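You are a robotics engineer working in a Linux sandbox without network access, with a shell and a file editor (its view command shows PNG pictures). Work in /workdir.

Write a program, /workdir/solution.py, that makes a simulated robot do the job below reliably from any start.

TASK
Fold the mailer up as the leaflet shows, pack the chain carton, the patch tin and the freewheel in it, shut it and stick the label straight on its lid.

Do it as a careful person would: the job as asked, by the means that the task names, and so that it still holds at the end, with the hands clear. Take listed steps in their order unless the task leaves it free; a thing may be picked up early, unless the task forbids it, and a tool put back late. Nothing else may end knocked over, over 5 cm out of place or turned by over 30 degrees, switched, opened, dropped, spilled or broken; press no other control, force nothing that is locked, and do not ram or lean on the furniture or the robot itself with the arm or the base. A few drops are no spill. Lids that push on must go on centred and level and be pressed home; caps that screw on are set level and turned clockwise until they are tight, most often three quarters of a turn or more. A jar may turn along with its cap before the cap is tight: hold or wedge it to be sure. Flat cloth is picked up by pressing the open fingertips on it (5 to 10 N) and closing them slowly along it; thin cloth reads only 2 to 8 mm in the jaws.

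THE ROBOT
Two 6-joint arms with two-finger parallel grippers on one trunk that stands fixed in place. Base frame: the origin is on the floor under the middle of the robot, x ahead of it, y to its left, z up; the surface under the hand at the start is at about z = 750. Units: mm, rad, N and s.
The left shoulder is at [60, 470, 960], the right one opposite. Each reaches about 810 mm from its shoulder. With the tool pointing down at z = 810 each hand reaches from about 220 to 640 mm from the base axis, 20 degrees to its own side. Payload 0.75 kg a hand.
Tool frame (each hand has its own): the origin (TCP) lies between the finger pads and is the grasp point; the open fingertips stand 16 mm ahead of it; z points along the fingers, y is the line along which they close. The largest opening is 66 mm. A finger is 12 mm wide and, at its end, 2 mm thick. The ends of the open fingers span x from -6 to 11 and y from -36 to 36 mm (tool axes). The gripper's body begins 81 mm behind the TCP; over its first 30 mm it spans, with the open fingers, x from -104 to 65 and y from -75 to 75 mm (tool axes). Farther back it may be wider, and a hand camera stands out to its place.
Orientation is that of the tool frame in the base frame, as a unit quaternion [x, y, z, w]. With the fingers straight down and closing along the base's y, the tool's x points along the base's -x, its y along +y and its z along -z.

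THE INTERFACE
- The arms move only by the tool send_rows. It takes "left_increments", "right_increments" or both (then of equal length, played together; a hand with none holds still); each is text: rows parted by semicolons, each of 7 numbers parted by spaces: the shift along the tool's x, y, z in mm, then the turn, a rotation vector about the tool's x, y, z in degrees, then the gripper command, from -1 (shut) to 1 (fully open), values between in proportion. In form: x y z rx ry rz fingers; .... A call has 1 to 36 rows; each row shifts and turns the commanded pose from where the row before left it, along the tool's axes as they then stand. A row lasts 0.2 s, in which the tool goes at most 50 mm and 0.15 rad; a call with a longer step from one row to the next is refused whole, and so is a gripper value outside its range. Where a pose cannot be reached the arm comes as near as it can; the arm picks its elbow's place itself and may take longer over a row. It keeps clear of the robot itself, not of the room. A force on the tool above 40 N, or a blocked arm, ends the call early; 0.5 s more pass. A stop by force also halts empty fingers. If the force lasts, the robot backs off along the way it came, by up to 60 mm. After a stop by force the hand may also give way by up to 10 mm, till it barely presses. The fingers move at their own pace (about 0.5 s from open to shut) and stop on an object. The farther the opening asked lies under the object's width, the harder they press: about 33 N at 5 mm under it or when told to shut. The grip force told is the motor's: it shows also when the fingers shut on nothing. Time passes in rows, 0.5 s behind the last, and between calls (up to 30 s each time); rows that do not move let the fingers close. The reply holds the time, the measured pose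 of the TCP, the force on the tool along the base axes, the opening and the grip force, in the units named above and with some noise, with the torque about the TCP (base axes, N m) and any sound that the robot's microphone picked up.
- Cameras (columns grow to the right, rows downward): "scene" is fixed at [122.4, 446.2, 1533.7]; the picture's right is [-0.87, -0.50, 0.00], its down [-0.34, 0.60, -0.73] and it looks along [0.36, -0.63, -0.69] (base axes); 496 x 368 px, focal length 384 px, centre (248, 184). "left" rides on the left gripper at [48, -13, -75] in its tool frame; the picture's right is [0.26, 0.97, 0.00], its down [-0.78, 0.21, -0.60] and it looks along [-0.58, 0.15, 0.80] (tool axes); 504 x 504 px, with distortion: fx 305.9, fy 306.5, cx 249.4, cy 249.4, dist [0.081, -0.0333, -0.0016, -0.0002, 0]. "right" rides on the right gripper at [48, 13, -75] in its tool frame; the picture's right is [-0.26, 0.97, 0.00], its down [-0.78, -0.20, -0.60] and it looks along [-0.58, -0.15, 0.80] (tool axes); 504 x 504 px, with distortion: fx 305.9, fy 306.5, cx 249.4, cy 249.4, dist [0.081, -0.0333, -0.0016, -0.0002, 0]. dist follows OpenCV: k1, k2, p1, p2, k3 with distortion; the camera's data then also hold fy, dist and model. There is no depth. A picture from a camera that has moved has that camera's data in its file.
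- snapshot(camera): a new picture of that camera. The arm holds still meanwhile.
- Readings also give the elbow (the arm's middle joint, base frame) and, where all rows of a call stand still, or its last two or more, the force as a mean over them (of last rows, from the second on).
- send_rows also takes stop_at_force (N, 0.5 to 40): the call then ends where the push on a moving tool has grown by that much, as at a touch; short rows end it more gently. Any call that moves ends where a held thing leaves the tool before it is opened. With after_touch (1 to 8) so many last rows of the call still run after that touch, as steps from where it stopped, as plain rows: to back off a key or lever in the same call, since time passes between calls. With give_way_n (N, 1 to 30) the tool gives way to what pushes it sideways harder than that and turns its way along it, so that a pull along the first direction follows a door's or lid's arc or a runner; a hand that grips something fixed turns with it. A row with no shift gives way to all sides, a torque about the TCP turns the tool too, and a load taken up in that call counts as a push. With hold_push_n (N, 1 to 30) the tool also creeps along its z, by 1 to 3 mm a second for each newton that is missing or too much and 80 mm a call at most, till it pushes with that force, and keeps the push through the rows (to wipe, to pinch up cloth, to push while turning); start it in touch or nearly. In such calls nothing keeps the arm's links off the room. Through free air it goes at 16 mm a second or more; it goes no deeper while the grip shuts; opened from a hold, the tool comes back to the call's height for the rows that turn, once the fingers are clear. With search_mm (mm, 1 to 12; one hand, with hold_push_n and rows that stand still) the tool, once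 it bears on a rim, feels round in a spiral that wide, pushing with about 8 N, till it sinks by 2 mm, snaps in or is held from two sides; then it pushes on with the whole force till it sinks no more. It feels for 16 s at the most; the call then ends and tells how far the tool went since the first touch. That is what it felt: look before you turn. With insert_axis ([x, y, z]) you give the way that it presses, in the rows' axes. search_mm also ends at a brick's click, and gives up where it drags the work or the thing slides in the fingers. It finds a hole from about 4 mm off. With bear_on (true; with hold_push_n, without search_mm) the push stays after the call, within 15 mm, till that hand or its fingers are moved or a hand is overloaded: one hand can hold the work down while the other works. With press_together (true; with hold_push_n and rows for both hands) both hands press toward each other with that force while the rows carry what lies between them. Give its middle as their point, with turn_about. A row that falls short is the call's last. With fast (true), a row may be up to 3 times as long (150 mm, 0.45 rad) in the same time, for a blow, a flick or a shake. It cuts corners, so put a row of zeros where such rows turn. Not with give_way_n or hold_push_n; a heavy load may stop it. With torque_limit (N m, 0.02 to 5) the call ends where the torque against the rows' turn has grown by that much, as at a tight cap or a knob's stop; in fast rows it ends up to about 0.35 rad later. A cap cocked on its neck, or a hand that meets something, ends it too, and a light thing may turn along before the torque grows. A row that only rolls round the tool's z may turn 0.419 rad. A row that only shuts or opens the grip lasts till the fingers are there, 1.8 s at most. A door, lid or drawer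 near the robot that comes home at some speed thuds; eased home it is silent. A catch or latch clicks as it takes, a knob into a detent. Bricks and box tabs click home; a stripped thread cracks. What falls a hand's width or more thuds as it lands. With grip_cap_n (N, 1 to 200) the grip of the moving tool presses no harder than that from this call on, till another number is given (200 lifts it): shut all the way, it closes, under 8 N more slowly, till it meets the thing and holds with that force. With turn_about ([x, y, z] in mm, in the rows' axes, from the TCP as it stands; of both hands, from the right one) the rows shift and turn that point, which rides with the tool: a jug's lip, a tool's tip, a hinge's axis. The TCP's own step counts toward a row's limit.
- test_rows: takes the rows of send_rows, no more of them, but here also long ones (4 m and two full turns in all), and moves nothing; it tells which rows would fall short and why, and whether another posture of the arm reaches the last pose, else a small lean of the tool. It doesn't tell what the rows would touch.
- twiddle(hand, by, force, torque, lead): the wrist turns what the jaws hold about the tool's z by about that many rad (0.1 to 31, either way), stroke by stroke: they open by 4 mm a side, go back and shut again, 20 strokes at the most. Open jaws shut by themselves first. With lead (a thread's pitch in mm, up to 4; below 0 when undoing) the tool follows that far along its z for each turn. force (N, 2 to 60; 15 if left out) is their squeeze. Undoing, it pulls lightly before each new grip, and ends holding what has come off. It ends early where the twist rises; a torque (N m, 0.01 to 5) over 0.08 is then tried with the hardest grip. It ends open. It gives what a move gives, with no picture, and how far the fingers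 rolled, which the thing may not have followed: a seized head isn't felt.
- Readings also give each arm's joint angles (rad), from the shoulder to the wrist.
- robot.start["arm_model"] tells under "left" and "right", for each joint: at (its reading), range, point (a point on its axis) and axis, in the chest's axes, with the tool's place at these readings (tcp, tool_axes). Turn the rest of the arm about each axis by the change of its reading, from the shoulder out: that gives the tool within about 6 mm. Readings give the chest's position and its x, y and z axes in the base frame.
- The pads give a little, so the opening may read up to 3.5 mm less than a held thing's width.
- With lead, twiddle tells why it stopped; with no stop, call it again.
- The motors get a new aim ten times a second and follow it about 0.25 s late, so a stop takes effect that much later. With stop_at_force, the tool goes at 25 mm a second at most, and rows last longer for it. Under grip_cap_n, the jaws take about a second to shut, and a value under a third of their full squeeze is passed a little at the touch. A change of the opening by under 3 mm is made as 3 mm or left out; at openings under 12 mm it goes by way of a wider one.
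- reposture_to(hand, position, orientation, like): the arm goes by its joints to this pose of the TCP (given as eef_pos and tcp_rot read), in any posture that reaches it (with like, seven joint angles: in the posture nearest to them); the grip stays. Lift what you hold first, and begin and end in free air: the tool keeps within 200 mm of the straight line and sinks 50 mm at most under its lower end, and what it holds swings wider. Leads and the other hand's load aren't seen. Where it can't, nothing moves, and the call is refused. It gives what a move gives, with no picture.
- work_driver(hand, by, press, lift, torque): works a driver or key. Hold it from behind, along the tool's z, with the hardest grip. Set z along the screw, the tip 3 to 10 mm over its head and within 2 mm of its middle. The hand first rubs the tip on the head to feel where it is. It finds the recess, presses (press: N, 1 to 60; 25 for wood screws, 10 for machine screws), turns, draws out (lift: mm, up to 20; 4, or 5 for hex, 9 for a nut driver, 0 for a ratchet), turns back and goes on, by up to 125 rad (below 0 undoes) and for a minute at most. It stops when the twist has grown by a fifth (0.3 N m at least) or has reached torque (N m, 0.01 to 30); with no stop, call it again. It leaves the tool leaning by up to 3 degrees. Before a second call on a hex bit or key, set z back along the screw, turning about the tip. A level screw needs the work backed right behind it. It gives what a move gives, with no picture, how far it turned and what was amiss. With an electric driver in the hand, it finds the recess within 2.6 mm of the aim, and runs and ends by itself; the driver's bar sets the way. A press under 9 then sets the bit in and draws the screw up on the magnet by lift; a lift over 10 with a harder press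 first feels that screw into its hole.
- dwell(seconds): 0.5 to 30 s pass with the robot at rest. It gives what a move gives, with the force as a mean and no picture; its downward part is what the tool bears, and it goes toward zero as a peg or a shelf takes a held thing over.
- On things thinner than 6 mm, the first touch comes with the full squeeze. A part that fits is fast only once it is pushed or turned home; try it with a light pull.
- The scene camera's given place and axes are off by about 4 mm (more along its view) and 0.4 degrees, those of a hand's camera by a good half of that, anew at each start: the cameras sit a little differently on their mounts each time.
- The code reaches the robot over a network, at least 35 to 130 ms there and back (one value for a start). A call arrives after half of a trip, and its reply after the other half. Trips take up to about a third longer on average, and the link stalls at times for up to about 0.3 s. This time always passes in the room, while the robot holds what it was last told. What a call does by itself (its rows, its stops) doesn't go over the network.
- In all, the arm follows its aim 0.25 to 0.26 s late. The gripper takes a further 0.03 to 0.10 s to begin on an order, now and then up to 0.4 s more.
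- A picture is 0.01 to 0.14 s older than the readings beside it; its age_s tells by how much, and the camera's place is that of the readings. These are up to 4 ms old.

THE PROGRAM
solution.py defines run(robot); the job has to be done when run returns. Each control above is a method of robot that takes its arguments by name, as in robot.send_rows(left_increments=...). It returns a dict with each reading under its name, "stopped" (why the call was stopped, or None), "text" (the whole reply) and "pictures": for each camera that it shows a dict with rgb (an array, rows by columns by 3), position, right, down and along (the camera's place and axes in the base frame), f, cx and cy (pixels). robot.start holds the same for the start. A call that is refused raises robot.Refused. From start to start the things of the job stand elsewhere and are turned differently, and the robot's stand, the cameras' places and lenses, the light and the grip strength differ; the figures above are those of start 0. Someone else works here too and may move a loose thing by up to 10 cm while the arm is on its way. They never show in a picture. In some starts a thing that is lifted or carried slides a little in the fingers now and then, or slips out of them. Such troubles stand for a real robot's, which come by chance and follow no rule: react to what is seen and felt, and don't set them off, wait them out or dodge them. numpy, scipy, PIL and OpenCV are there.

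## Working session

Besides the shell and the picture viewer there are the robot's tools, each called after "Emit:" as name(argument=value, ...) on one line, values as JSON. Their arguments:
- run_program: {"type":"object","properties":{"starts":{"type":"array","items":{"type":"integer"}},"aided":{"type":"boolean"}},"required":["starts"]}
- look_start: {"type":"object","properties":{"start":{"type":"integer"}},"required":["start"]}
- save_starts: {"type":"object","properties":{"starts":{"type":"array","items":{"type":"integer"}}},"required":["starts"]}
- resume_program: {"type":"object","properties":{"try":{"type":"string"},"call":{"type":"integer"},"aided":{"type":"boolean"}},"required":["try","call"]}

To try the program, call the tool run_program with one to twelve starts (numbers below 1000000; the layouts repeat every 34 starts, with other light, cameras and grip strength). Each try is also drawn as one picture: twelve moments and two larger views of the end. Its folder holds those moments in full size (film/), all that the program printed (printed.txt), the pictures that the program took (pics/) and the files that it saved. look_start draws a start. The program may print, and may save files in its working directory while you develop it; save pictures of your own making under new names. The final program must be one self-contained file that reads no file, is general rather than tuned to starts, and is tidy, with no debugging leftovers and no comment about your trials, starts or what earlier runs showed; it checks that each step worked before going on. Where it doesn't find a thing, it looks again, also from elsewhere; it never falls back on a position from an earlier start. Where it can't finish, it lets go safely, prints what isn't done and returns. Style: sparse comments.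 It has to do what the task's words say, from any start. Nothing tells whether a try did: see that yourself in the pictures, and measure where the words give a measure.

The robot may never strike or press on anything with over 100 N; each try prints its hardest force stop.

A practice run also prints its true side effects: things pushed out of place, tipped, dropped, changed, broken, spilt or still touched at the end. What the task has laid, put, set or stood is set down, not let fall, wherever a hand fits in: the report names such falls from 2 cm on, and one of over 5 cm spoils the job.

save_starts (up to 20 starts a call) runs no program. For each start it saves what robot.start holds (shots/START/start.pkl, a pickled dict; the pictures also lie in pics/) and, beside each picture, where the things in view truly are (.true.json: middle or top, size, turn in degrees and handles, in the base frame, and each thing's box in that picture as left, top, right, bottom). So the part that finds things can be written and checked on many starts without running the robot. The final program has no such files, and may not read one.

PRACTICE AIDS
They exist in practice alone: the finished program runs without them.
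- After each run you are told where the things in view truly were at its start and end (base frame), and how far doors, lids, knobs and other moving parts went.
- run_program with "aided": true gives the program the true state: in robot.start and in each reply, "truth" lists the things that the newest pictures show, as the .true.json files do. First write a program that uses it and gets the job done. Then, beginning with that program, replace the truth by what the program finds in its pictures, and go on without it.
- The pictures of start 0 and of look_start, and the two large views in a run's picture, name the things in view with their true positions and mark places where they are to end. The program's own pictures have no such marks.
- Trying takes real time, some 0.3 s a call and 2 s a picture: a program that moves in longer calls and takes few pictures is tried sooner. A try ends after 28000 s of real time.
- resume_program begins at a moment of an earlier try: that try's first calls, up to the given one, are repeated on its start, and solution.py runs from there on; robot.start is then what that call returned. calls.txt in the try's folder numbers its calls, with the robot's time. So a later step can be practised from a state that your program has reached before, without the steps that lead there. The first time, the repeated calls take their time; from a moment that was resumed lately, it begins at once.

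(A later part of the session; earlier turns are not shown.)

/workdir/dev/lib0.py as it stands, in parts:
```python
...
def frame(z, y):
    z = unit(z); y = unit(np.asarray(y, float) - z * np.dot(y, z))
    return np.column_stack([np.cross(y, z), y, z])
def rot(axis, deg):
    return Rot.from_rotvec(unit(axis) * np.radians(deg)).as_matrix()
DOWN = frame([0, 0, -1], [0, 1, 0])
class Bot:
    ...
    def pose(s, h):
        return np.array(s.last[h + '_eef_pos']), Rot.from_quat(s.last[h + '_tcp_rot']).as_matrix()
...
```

Emit:
run_program(starts=[0], aided=true)

```text
start 0: the program ran to its end; ended at 18 s after 17 calls; force stops 0; side effects: none; picture: runs/004_start0/film.png
truly, at the start (base frame, mm): mailer middle [432.0, -256.0, 751.0], turned -90.0 degrees; chain carton middle [341.0, 152.0, 759.0], turned -83.0 degrees; mailer inside top [436.0, -256.0, 753.0], turned -90.0 degrees; patch tin middle [535.0, 88.0, 758.0], turned 38.0 degrees; freewheel middle [519.0, -24.0, 758.0], turned 11.0 degrees; label middle [598.0, -476.0, 825.0], turned -91.0 degrees; mailer right front ear middle [345.0, -371.0, 751.0], turned to -0.0 degrees (shut 90.0, open 0.0); mailer right outer wall middle [432.0, -381.0, 751.0], turned to -0.0 degrees (shut 90.0, open 0.0); mailer front wall middle [344.0, -256.0, 751.0], turned to 0.0 degrees (shut 90.0, open 0.0); mailer right wall top middle [432.0, -416.0, 751.0], turned to 0.0 degrees (shut 90.0, open 0.0); mailer right inner wall middle [432.0, -450.0, 751.0], turned to 0.0 degrees (shut 90.0, open 0.0); mailer left inner wall middle [431.0, -62.0, 751.0], turned to 0.0 degrees (shut 90.0, open 0.0); mailer left front ear middle [345.0, -141.0, 751.0], turned to -0.0 degrees (shut 90.0, open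 0.0); mailer right back ear middle [518.0, -371.0, 751.0], turned to 0.0 degrees (shut 90.0, open 0.0); mailer left wall top middle [431.0, -96.0, 751.0], turned to 0.0 degrees (shut 90.0, open 0.0); mailer back wall middle [520.0, -256.0, 751.0], turned to -0.0 degrees (shut 90.0, open 0.0)
truly, at the end (base frame, mm): mailer middle [432.0, -256.0, 751.0], turned -90.0 degrees; chain carton middle [341.0, 152.0, 759.0], turned -83.0 degrees; mailer inside top [436.0, -256.0, 753.0], turned -90.0 degrees; patch tin middle [535.0, 88.0, 758.0], turned 38.0 degrees; freewheel middle [519.0, -24.0, 758.0], turned 11.0 degrees; label middle [598.0, -476.0, 825.0], turned -91.0 degrees; mailer right inner wall middle [432.0, -450.0, 751.0], turned to 0.0 degrees (shut 90.0, open 0.0); mailer right wall top middle [432.0, -416.0, 751.0], turned to 0.0 degrees (shut 90.0, open 0.0); mailer right front ear middle [345.0, -371.0, 751.0], turned to -0.0 degrees (shut 90.0, open 0.0); mailer right outer wall middle [432.0, -381.0, 751.0], turned to -0.0 degrees (shut 90.0, open 0.0); mailer right back ear middle [518.0, -371.0, 751.0], turned to 0.0 degrees (shut 90.0, open 0.0); label feeder middle [639.0, -477.0, 787.0], turned -91.0 degrees; mailer front wall middle [344.0, -256.0, 751.0], turned to 0.0 degrees (shut 90.0, open 0.0); mailer right lid wing middle [606.0, -361.0, 751.0], turned to 0.0 degrees (shut 90.0, open 0.0); mailer back wall middle [520.0, -256.0, 751.0], turned to -0.0 degrees (shut 90.0, open 0.0); mailer left inner wall middle [431.0, -62.0, 751.0], turned to 0.0 degrees (shut 90.0, open 0.0)
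truly, parts that move: mailer right front ear turns from 90 (shut) to 0 (open) degrees: -0 at the start, -0 to -0 on the way, -0 at the end; mailer right outer wall turns from 90 (shut) to 0 (open) degrees: -0 at the start, -0 to -0 on the way, -0 at the end; mailer front wall turns from 90 (shut) to 0 (open) degrees: 0 at the start, 0 to 0 on the way, 0 at the end; mailer right wall top turns from 90 (shut) to 0 (open) degrees: 0 at the start, 0 to 0 on the way, 0 at the end; mailer right inner wall turns from 90 (shut) to 0 (open) degrees: 0 at the start, 0 to 0 on the way, 0 at the end; mailer left inner wall turns from 90 (shut) to 0 (open) degrees: 0 at the start, 0 to 0 on the way, 0 at the end; mailer left front ear turns from 90 (shut) to 0 (open) degrees: -0 at the start, -0 to -0 on the way, -0 at the end; mailer right back ear turns from 90 (shut) to 0 (open) degrees: 0 at the start, 0 to 0 on the way, 0 at the end
left cmd [ 330.  250. 1050.] err [ 3.9 -4.8 -2. ] rot [0.1 0.8 0.1] F [7.2, -7.1, 4.1] w 66.0 t 1.9
right cmd [ 480. -200. 1000.] err [ 1.7  0.5 -0.9] rot [-0.   0.   0.1] F [-11.6, -7.4, -4.3] w 66.0 t 1.9
clock: 1.9
left_eef_pos: [333.9, 245.2, 1048.0]
left_tcp_rot: [-0.001, 1.0, 0.001, -0.007]
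left_force: [7.2, -7.1, 4.1]
left_wrist_torque: [0.16, 0.13, 0.01]
left_gripper_width: 66.0
left_grasp_force: 0.1
left_joint angles: [0.682, -0.009, 0.0, 1.621, 0.007, 1.541, 0.682]
left_elbow: [103.9, 434.1, 1261.1]
right_eef_pos: [481.7, -199.5, 999.1]
right_tcp_rot: [-0.001, 1.0, 0.0, 0.0]
right_force: [-11.6, -7.4, -4.3]
right_wrist_torque: [0.12, -0.14, 0.02]
right_gripper_width: 66.0
right_grasp_force: 0.1
right_joint angles: [0.571, 0.522, 0.0, 1.023, 0.0, 1.599, 0.567]
right_elbow: [229.0, -361.0, 1191.1]
left joints allow a turn about the tool's z of: [3.665, -2.269]
right joints allow a turn about the tool's z of: [2.443, -3.491]
chest position: [0.1, 0.1, 959.9]
chest axes: [[1.0, 0.0, 0.0], [0.0, 1.0, 0.0], [0.0, 0.0, 1.0]]
dict_keys(['stopped', 'text', 'clock', 'left_eef_pos', 'left_tcp_rot', 'left_force', 'left_wrist_torque', 'left_gripper_width', 'left_grasp_force', 'left_joint angles', 'left_elbow', 'right_eef_pos', 'right_tcp_rot', 'right_force', 'right_wrist_torque', 'right_gripper_width', 'right_grasp_force', 'right_joint angles', 'right_elbow', "left joints allow a turn about the tool's z of", "right joints allow a turn about the tool's z of", 'chest position', 'chest axes', 'truth', 'pictures']) dict_keys([])
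taken
right cmd [ 560. -130.  930.] err [ 4.  -0.9  1.3] rot [-0.2  0.2 -0. ] F [1.0, 1.8, 2.5] w 66.0 t 3.7
right cmd [ 560. -260.  930.] err [ -1.1   2.2 -16. ] rot [-0.9  1.9  0. ] F [15.5, 7.3, 1.3] w 66.0 t 5.5
right cmd [590. -60. 900.] err [-10.9 -79.   11. ] rot [-0.1  0.2  0.2] F [-5.5, -4.5, 0.8] w 66.0 t 7.0
right cmd [ 590. -300.  900.] err [-13.1 -75.5  -3.2] rot [-0.4  2.1  0.1] F [13.7, 3.1, -0.3] w 66.0 t 9.6
right cmd [ 480. -300. 1000.] err [ -5.7 -78.1   1.9] rot [-0.1  0.6  0.1] F [10.4, 1.8, 1.2] w 66.0 t 11.4
right cmd [ 480. -470.  900.] err [-11.8 -76.3  14. ] rot [ 0.3 -0.5  0. ] F [1.7, -0.4, 4.0] w 66.0 t 13.3
right cmd [ 380. -470.  830.] err [-12.8 -74.9   7.9] rot [1.1 0.5 0.4] F [8.5, -2.2, -2.0] w 66.0 t 15.5
right cmd [ 380. -470. 1000.] err [-17.3 -75.9   8.3] rot [ 0.7 -0.6 -0. ] F [-7.1, 1.7, -5.1] w 66.0 t 17.8
```

```bash
cd /workdir; ls -R runs/004_start0; cat runs/004_start0/calls.txt | cut -c1-300; cat > dev/mont.py <<'EOF'
import sys, cv2, numpy as np
# usage: mont.py out cols scale files...
out, cols, sc = sys.argv[1], int(sys.argv[2]), float(sys.argv[3])
ims = []
for f in sys.argv[4:]:
    im = cv2.imread(f)
    if 'left' in f.split('/')[-1] or 'right' in f.split('/')[-1]: im = np.ascontiguousarray(im[::-1, ::-1])
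    im = cv2.resize(im, None, fx=sc, fy=sc, interpolation=cv2.INTER_CUBIC if sc > 1 else cv2.INTER_AREA)
    cv2.putText(im, f.split('/')[-1][:-4], (3, 12), 0, .45, (0, 255, 255), 1)
    ims.append(im)
H = max(i.shape[0] for i in ims); W = max(i.shape[1] for i in ims)
rows = -(-len(ims) // cols)
m = np.zeros((H * rows, W * cols, 3), np.uint8)
for k, i in enumerate(ims):
    m[k // cols * H:k // cols * H + i.shape[0], k % cols * W:k % cols * W + i.shape[1]] = i
cv2.imwrite(out, m)
EOF
python3 dev/mont.py tmp/m.png 3 1.3 $(ls runs/004_start0/pics/*right.png | tail -6)
```

```text
runs/004_start0:
calls.txt
film
film.png
pics
printed.txt
solution.py

runs/004_start0/film:
00_0s.png
01_0s.png
02_6s.png
03_6s.png
04_11s.png
05_11s.png
06_18s.png
07_18s.png
08_18s.png
09_18s.png
10_18s.png
11_18s.png

runs/004_start0/pics:
000_left.json
000_left.png
000_right.json
000_right.png
000_scene.json
000_scene.png
002_right.json
002_right.png
004_right.json
004_right.png
007_right.json
007_right.png
009_right.json
009_right.png
011_right.json
011_right.png
015_right.json
015_right.png
017_right.json
017_right.png
020_scene.json
020_scene.png
1 1.9 s send_rows
2 1.9 s snapshot
3 3.7 s send_rows
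4 3.8 s snapshot
5 5.5 s send_rows
6 5.6 s snapshot
7 7.0 s send_rows
8 7.1 s snapshot
9 9.6 s send_rows
10 9.6 s snapshot
11 11.4 s send_rows
12 13.3 s send_rows
13 13.4 s snapshot
14 15.5 s send_rows
15 15.6 s snapshot
16 17.8 s send_rows
17 17.8 s snapshot
```

View /workdir/tmp/m.png

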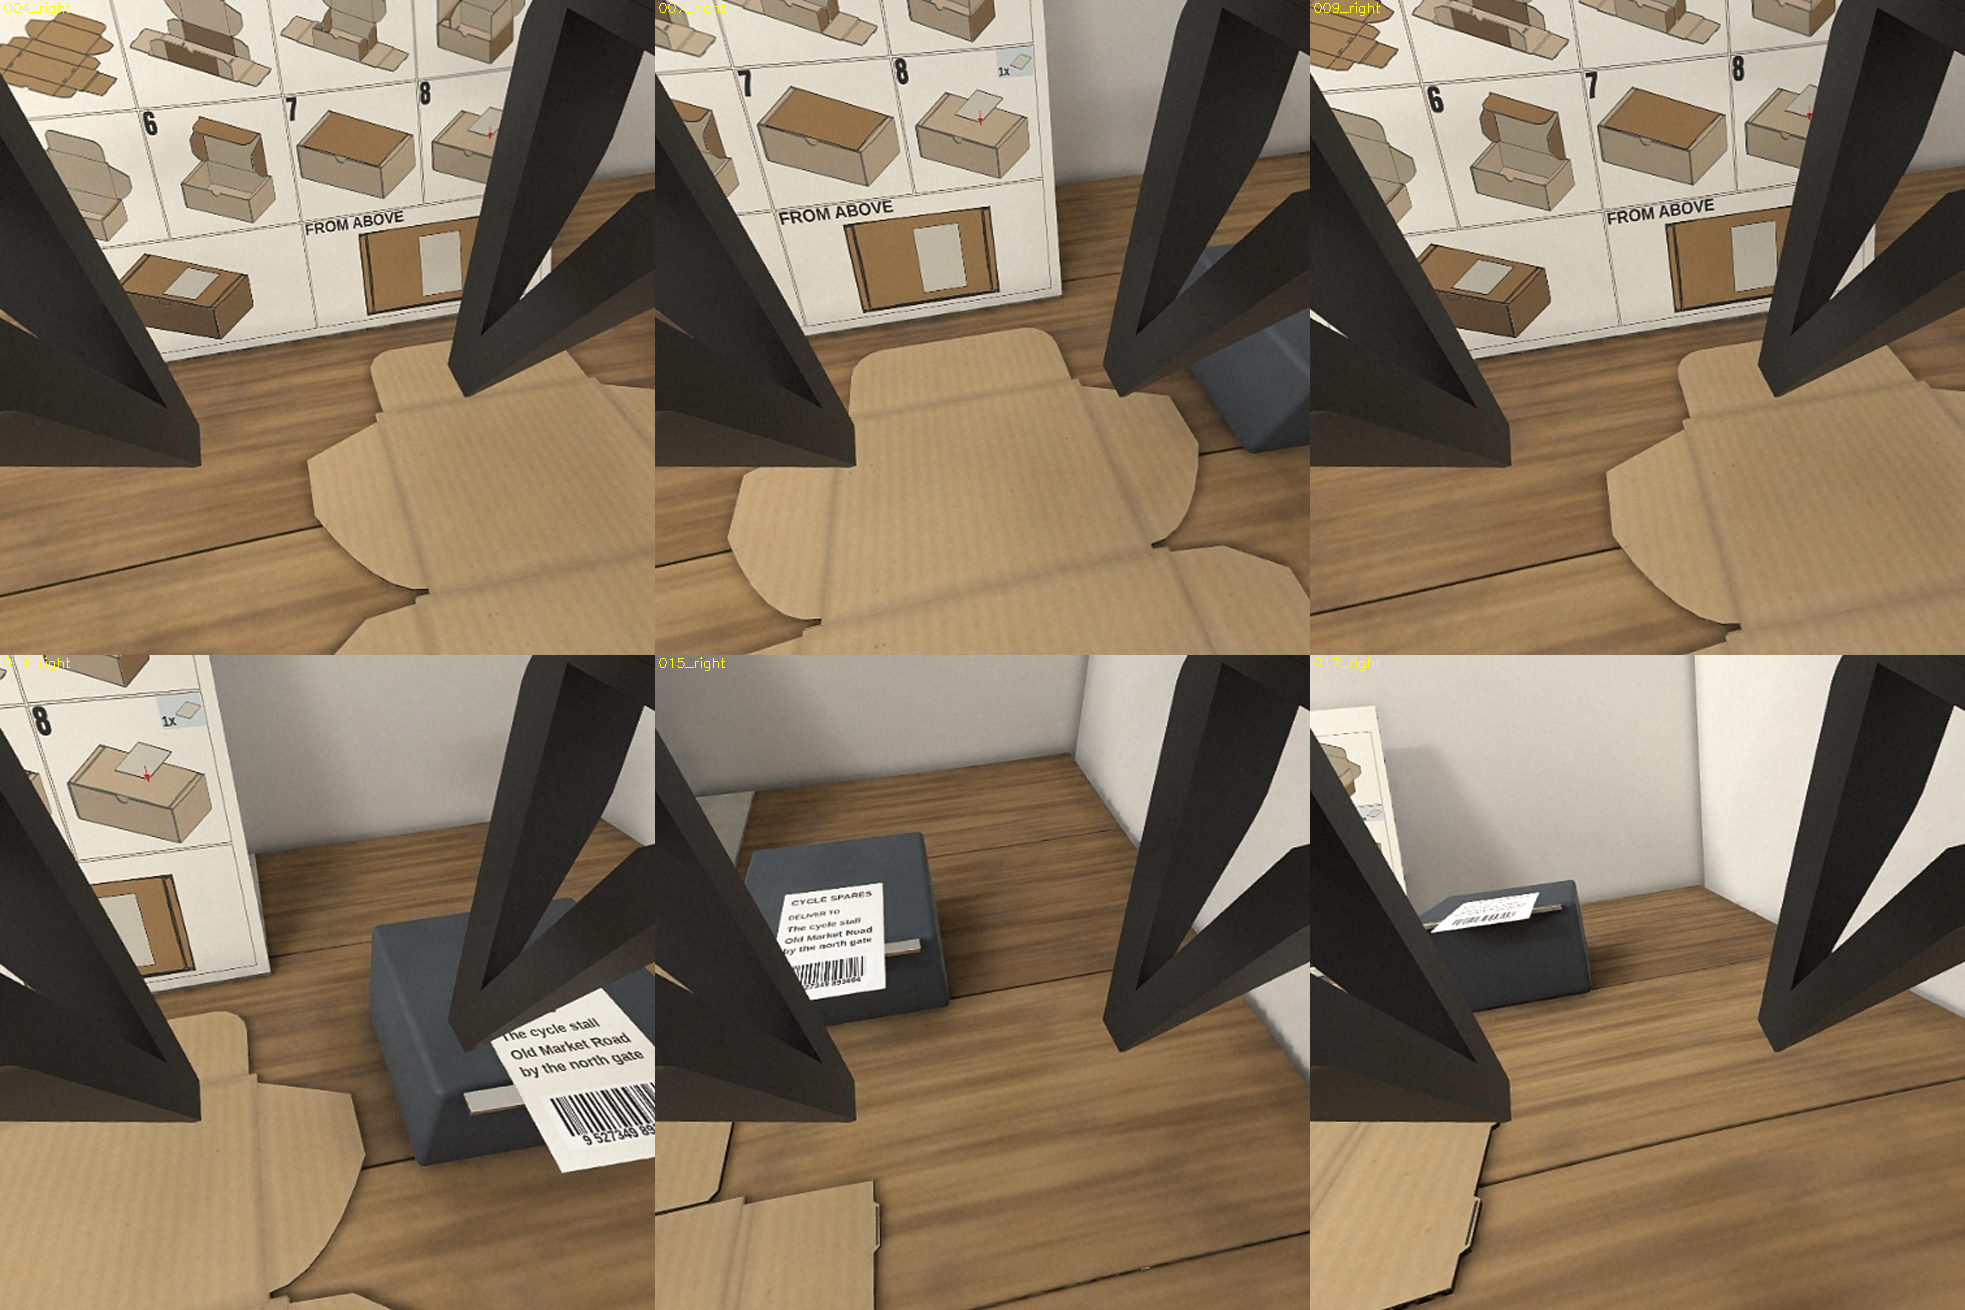

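View /workdir/runs/004_start0/film.png

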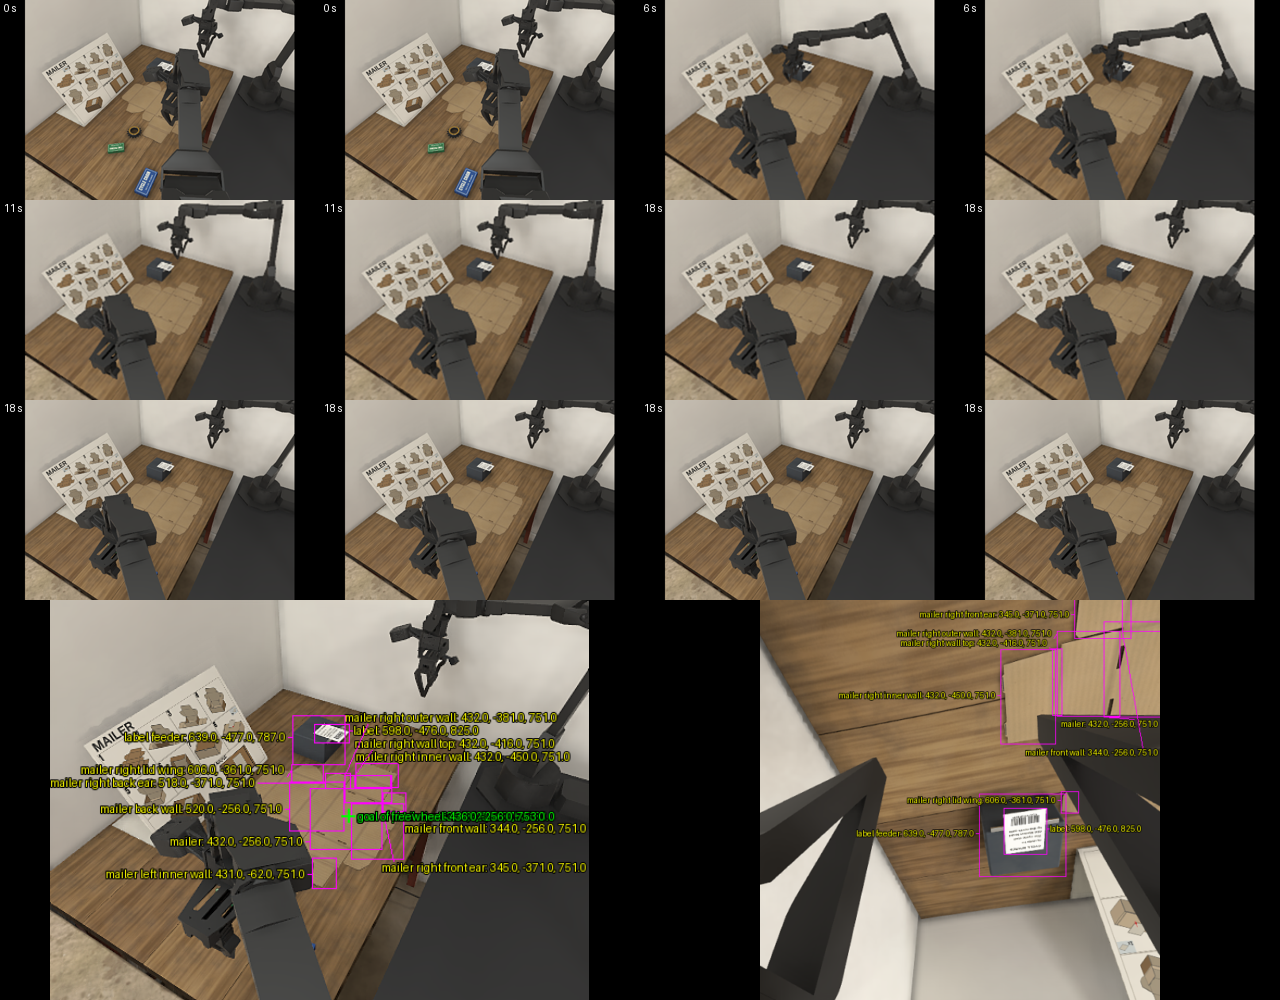

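```bash
cd /workdir; cat > dev/e2.py <<'EOF'
def run(robot):
    b = Bot(robot)
    def go(**k):
        for h in ('left','right'): b.cmd[h]=b.pose(h)
        return b.go(**k)
    r = go(left=[([330,250,1050], DOWN)], right=[([480,-200,1000], DOWN)])
    for p in ([680,-330,1000],[680,-230,1000],[640,-130,1000]):
        go(right=[(p, rot([0,1,0],-35)@DOWN)], still=2)
        robot.snapshot(camera='right')
    go(right=[([400,-260,1000], rot([0,1,0],25)@DOWN)], still=2)
    robot.snapshot(camera='right')
    go(right=[([330,-260,900], rot([0,1,0],25)@DOWN)], still=2)
    robot.snapshot(camera='right')
    go(right=[([330,-400,900], rot([0,1,0],25)@DOWN)], still=2)
    robot.snapshot(camera='right')
    # look at the other hand
    go(left=[([400,80,950], DOWN)], right=[([400,-120,950], frame([0,1,-.3],[-1,0,0]))], still=2)
    robot.snapshot(camera='right')
    go(left=[([400,60,950], rot([0,0,1],-90)@DOWN)], still=2)
    robot.snapshot(camera='right')
    go(left=[([400,60,950], rot([0,0,1],-90)@DOWN,-1)], still=4)
    robot.snapshot(camera='right')
    robot.snapshot(camera='left')
    go(left=[([400,60,950], DOWN,-1)], still=2)
    robot.snapshot(camera='right')
    robot.snapshot(camera='scene')
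EOF
cat dev/lib0.py dev/e2.py > solution.py
```

```text
(no output)
```

Emit:
run_program(starts=[0])

```text
start 0: the program ran to its end; ended at 27 s after 23 calls; force stops 0; side effects: none; picture: runs/005_start0/film.png
truly, at the start (base frame, mm): mailer middle [432.0, -256.0, 751.0], turned -90.0 degrees; chain carton middle [341.0, 152.0, 759.0], turned -83.0 degrees; mailer inside top [436.0, -256.0, 753.0], turned -90.0 degrees; patch tin middle [535.0, 88.0, 758.0], turned 38.0 degrees; freewheel middle [519.0, -24.0, 758.0], turned 11.0 degrees; label middle [598.0, -476.0, 825.0], turned -91.0 degrees; mailer right front ear middle [345.0, -371.0, 751.0], turned to -0.0 degrees (shut 90.0, open 0.0); mailer right outer wall middle [432.0, -381.0, 751.0], turned to -0.0 degrees (shut 90.0, open 0.0); mailer front wall middle [344.0, -256.0, 751.0], turned to 0.0 degrees (shut 90.0, open 0.0); mailer right wall top middle [432.0, -416.0, 751.0], turned to 0.0 degrees (shut 90.0, open 0.0); mailer right inner wall middle [432.0, -450.0, 751.0], turned to 0.0 degrees (shut 90.0, open 0.0); mailer left inner wall middle [431.0, -62.0, 751.0], turned to 0.0 degrees (shut 90.0, open 0.0); mailer left front ear middle [345.0, -141.0, 751.0], turned to -0.0 degrees (shut 90.0, open 0.0); mailer right back ear middle [518.0, -371.0, 751.0], turned to 0.0 degrees (shut 90.0, open 0.0); mailer left wall top middle [431.0, -96.0, 751.0], turned to 0.0 degrees (shut 90.0, open 0.0); mailer back wall middle [520.0, -256.0, 751.0], turned to -0.0 degrees (shut 90.0, open 0.0)
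truly, at the end (base frame, mm): mailer middle [432.0, -256.0, 751.0], turned -90.0 degrees; chain carton middle [341.0, 152.0, 759.0], turned -83.0 degrees; mailer inside top [436.0, -256.0, 753.0], turned -90.0 degrees; patch tin middle [535.0, 88.0, 758.0], turned 38.0 degrees; freewheel middle [519.0, -24.0, 758.0], turned 11.0 degrees; label middle [598.0, -476.0, 825.0], turned -91.0 degrees; mailer left outer wall middle [432.0, -131.0, 751.0], turned to -0.0 degrees (shut 90.0, open 0.0); mailer left front ear middle [345.0, -141.0, 751.0], turned to -0.0 degrees (shut 90.0, open 0.0); mailer left inner wall middle [431.0, -62.0, 751.0], turned to 0.0 degrees (shut 90.0, open 0.0); mailer front wall middle [344.0, -256.0, 751.0], turned to 0.0 degrees (shut 90.0, open 0.0); mailer back wall middle [520.0, -256.0, 751.0], turned to -0.0 degrees (shut 90.0, open 0.0); mailer left lid wing middle [606.0, -151.0, 751.0], turned to 0.0 degrees (shut 90.0, open 0.0); mailer lid middle [606.0, -256.0, 751.0], turned to -0.0 degrees (shut 90.0, open 0.0); mailer right front ear middle [345.0, -371.0, 751.0], turned to -0.0 degrees (shut 90.0, open 0.0); mailer right outer wall middle [432.0, -381.0, 751.0], turned to -0.0 degrees (shut 90.0, open 0.0); mailer right back ear middle [518.0, -371.0, 751.0], turned to 0.0 degrees (shut 90.0, open 0.0)
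truly, parts that move: mailer right front ear turns from 90 (shut) to 0 (open) degrees: -0 at the start, -0 to -0 on the way, -0 at the end; mailer right outer wall turns from 90 (shut) to 0 (open) degrees: -0 at the start, -0 to -0 on the way, -0 at the end; mailer front wall turns from 90 (shut) to 0 (open) degrees: 0 at the start, 0 to 0 on the way, 0 at the end; mailer right wall top turns from 90 (shut) to 0 (open) degrees: 0 at the start, 0 to 0 on the way, 0 at the end; mailer right inner wall turns from 90 (shut) to 0 (open) degrees: 0 at the start, 0 to 0 on the way, 0 at the end; mailer left inner wall turns from 90 (shut) to 0 (open) degrees: 0 at the start, 0 to 0 on the way, 0 at the end; mailer left front ear turns from 90 (shut) to 0 (open) degrees: -0 at the start, -0 to -0 on the way, -0 at the end; mailer right back ear turns from 90 (shut) to 0 (open) degrees: 0 at the start, 0 to 0 on the way, 0 at the end
left cmd [ 330.  250. 1050.] err [ 3.9 -4.8 -2. ] rot [0.1 0.8 0.1] F [7.2, -7.1, 4.1] w 66.0 t 1.9
right cmd [ 480. -200. 1000.] err [ 1.7  0.5 -0.9] rot [-0.   0.   0.1] F [-11.6, -7.4, -4.3] w 66.0 t 1.9
right cmd [ 680. -330. 1000.] err [-3.8  0.5  0.2] rot [0.1 0.6 0. ] F [-12.1, -2.9, -2.4] w 66.0 t 4.0
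right cmd [ 680. -230. 1000.] err [ 0.4 -1.8  1.2] rot [-0.1 -0.2 -0. ] F [-18.7, -10.1, -4.9] w 66.0 t 5.6
right cmd [ 640. -130. 1000.] err [ 10.  -23.4  -2.4] rot [-0.3 -0.2  0.1] F [-6.2, -5.2, -2.1] w 66.0 t 6.9
right cmd [ 400. -260. 1000.] err [ 4.7  4.  -9.5] rot [-0.6  0.3 -0.2] F [12.0, 6.5, 0.6] w 66.0 t 9.8
right cmd [ 330. -260.  900.] err [-0.3 -2.7  1.1] rot [-0.   0.2 -0.2] F [9.3, 5.3, -0.9] w 66.0 t 11.4
right cmd [ 330. -400.  900.] err [-2.6  3.7 -0.4] rot [0.8 0.2 0.3] F [9.9, 1.8, -0.8] w 66.0 t 13.2
left cmd [400.  80. 950.] err [-5.2  6.5  8.5] rot [-0.6 -0.7  0. ] F [-9.2, 10.6, -3.6] w 66.0 t 17.6
right cmd [ 400. -120.  950.] err [-1.5 -4.5  6.9] rot [-0.2 -1.  -0.3] F [-7.7, -3.4, 2.5] w 66.0 t 17.6
left cmd [400.  60. 950.] err [ 2.4 -1.7 -1.6] rot [ 0.1 -0.2  0.2] F [-10.9, 12.3, -3.7] w 66.0 t 21.3
left cmd [400.  60. 950.] err [ 2.2 -2.  -1.7] rot [ 0.1 -0.1 -0.2] F [1.8, -2.6, 2.0] w 0.0 t 22.9
left cmd [400.  60. 950.] err [-1.3 -0.1 -8.2] rot [ 0.7  0.7 -0.1] F [-0.2, 0.6, -1.3] w 0.0 t 26.6
```

```bash
cd /workdir; ls runs/005_start0/pics/*.png; python3 dev/mont.py tmp/m.png 3 1.3 $(ls runs/005_start0/pics/*right.png | tail -10 | head -6);  python3 dev/mont.py tmp/m2.png 3 1.2 $(ls runs/005_start0/pics/*right.png | tail -4) $(ls runs/005_start0/pics/*left.png | tail -1) $(ls runs/005_start0/pics/*scene.png | tail -1)
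```

```text
runs/005_start0/pics/000_left.png
runs/005_start0/pics/000_right.png
runs/005_start0/pics/000_scene.png
runs/005_start0/pics/003_right.png
runs/005_start0/pics/006_right.png
runs/005_start0/pics/008_right.png
runs/005_start0/pics/010_right.png
runs/005_start0/pics/013_right.png
runs/005_start0/pics/015_right.png
runs/005_start0/pics/018_right.png
runs/005_start0/pics/020_right.png
runs/005_start0/pics/023_right.png
runs/005_start0/pics/024_left.png
runs/005_start0/pics/026_right.png
runs/005_start0/pics/027_scene.png
```

View /workdir/tmp/m.png

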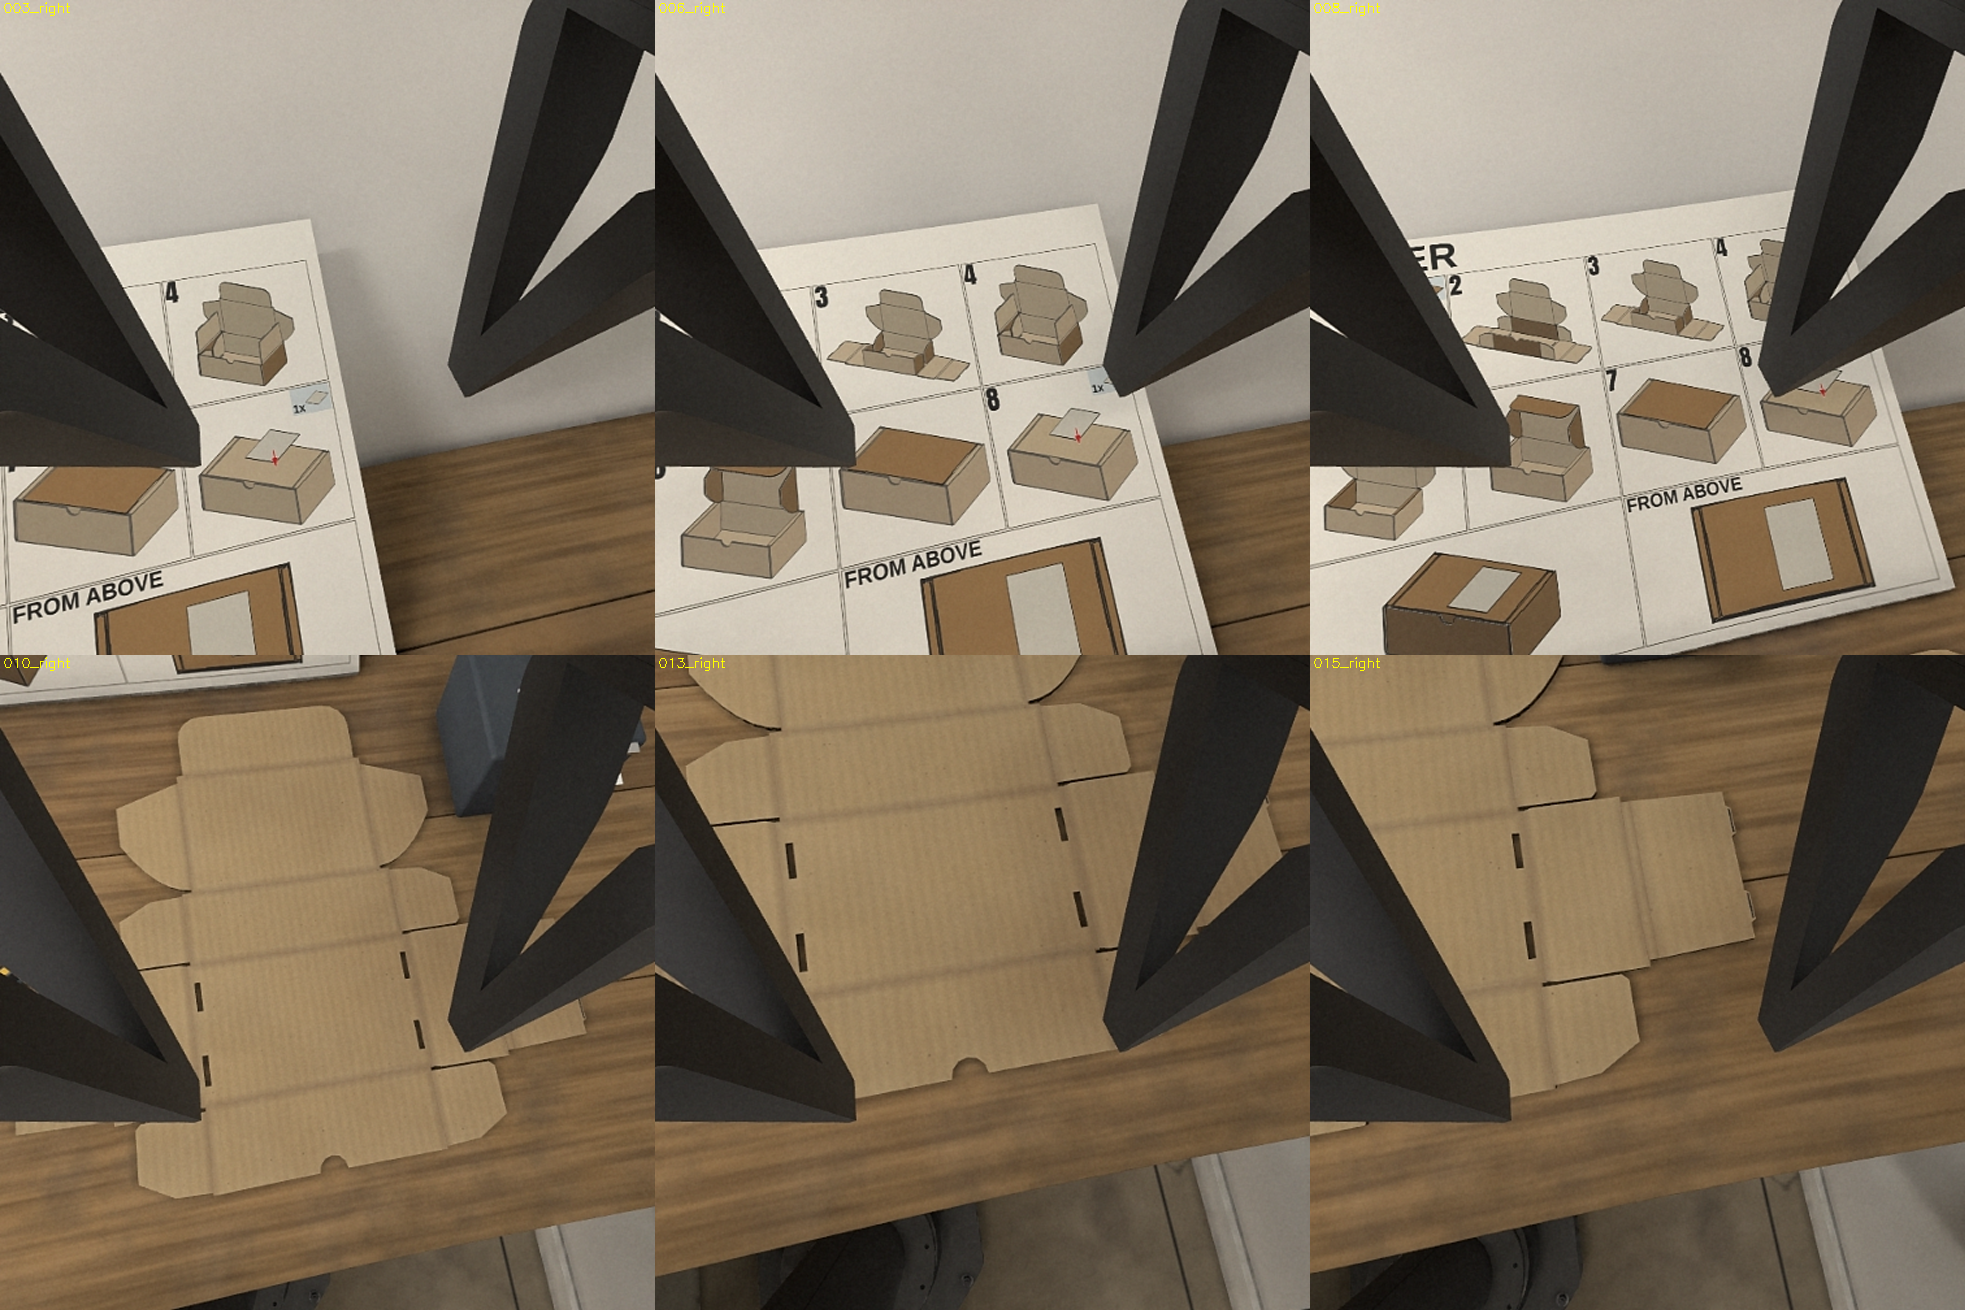

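View /workdir/tmp/m2.png

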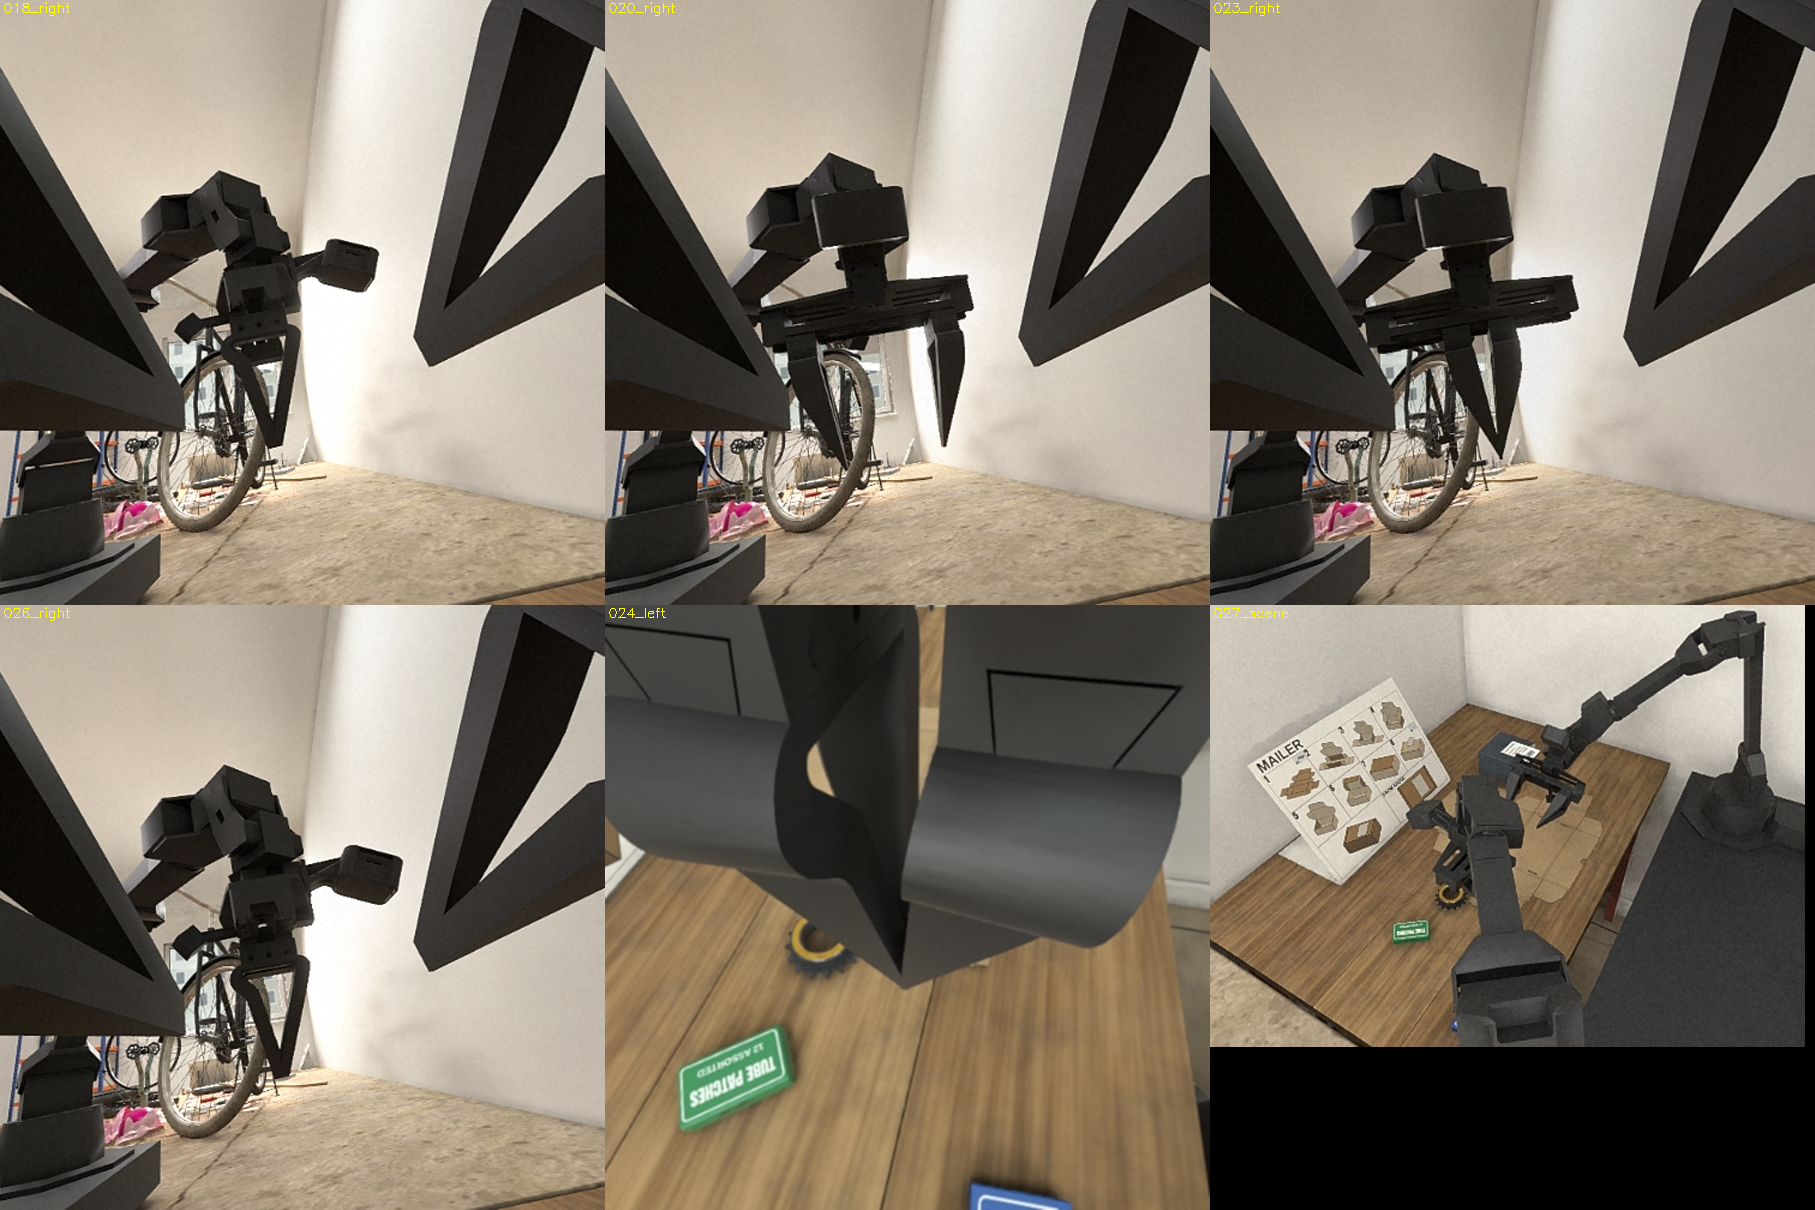

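```bash
cd /workdir; cat > dev/vis0.py <<'EOF'
import json, cv2, numpy as np
def loadpic(f):
    d = json.load(open(f[:-4] + '.json'))
    d = {k: (np.array(v) if isinstance(v, list) else v) for k, v in d.items()}
    d['rgb'] = cv2.imread(f)[:, :, ::-1].copy()
    return d
def campose(pic):
    R = np.column_stack([pic['right'], pic['down'], pic['along']])
    u, _, vt = np.linalg.svd(R)
    return np.array(pic['position'], float), u @ vt
def project(pic, X, pose=None):
    p, R = pose or campose(pic)
    c = (np.asarray(X, float) - p) @ R
    z = np.maximum(c[..., 2], 1e-3)
    x, y = c[..., 0] / z, c[..., 1] / z
    if 'dist' in pic:
        k1, k2, p1, p2, k3 = pic['dist']
        r2 = np.minimum(x * x + y * y, 2.0)
        k = 1 + k1 * r2 + k2 * r2 ** 2 + k3 * r2 ** 3
        x, y = x * k + 2 * p1 * x * y + p2 * (r2 + 2 * x * x), y * k + p1 * (r2 + 2 * y * y) + 2 * p2 * x * y
    return np.stack([pic['f'] * x + pic['cx'], pic.get('fy', pic['f']) * y + pic['cy']], -1)
def rectify(pic, origin, eu, ev, ur, vr, res, pose=None):
    u = np.arange(ur[0], ur[1], res); v = np.arange(vr[1], vr[0], -res)
    U, V = np.meshgrid(u, v)
    X = np.asarray(origin) + U[..., None] * eu + V[..., None] * ev
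    m = project(pic, X, pose).astype(np.float32)
    return cv2.remap(pic['rgb'], m[..., 0], m[..., 1], cv2.INTER_CUBIC)
EOF
cat > tmp/a.py <<'EOF'
import sys; sys.path.insert(0,'dev')
from vis0 import *
ims=[]
for f in ['runs/005_start0/pics/010_right.png','runs/005_start0/pics/013_right.png','runs/005_start0/pics/015_right.png','runs/004_start0/pics/007_right.png','runs/005_start0/pics/000_scene.png','runs/005_start0/pics/000_left.png']:
    p=loadpic(f)
    im=rectify(p,[432,-256,752.5],np.array([0,-1,0]),np.array([1,0,0]),(-250,250),(-140,310),0.8)
    P=lambda u,v:(int((u+250)/.8),int((310-v)/.8))
    for u in (-93.3,93.3,156.3,163.1,-156.3,-163.1): cv2.line(im,P(u,-56),P(u,56),(255,0,0),1)
    for v in (-56.5,56.5,119.4,229.1): cv2.line(im,P(-90,v),P(90,v),(255,0,0),1)
    ims.append(im)
cv2.imwrite('tmp/m.png',np.vstack([np.hstack(ims[:3]),np.hstack(ims[3:])])[:,:,::-1])
EOF
python3 tmp/a.py
```

```text
(no output)
```

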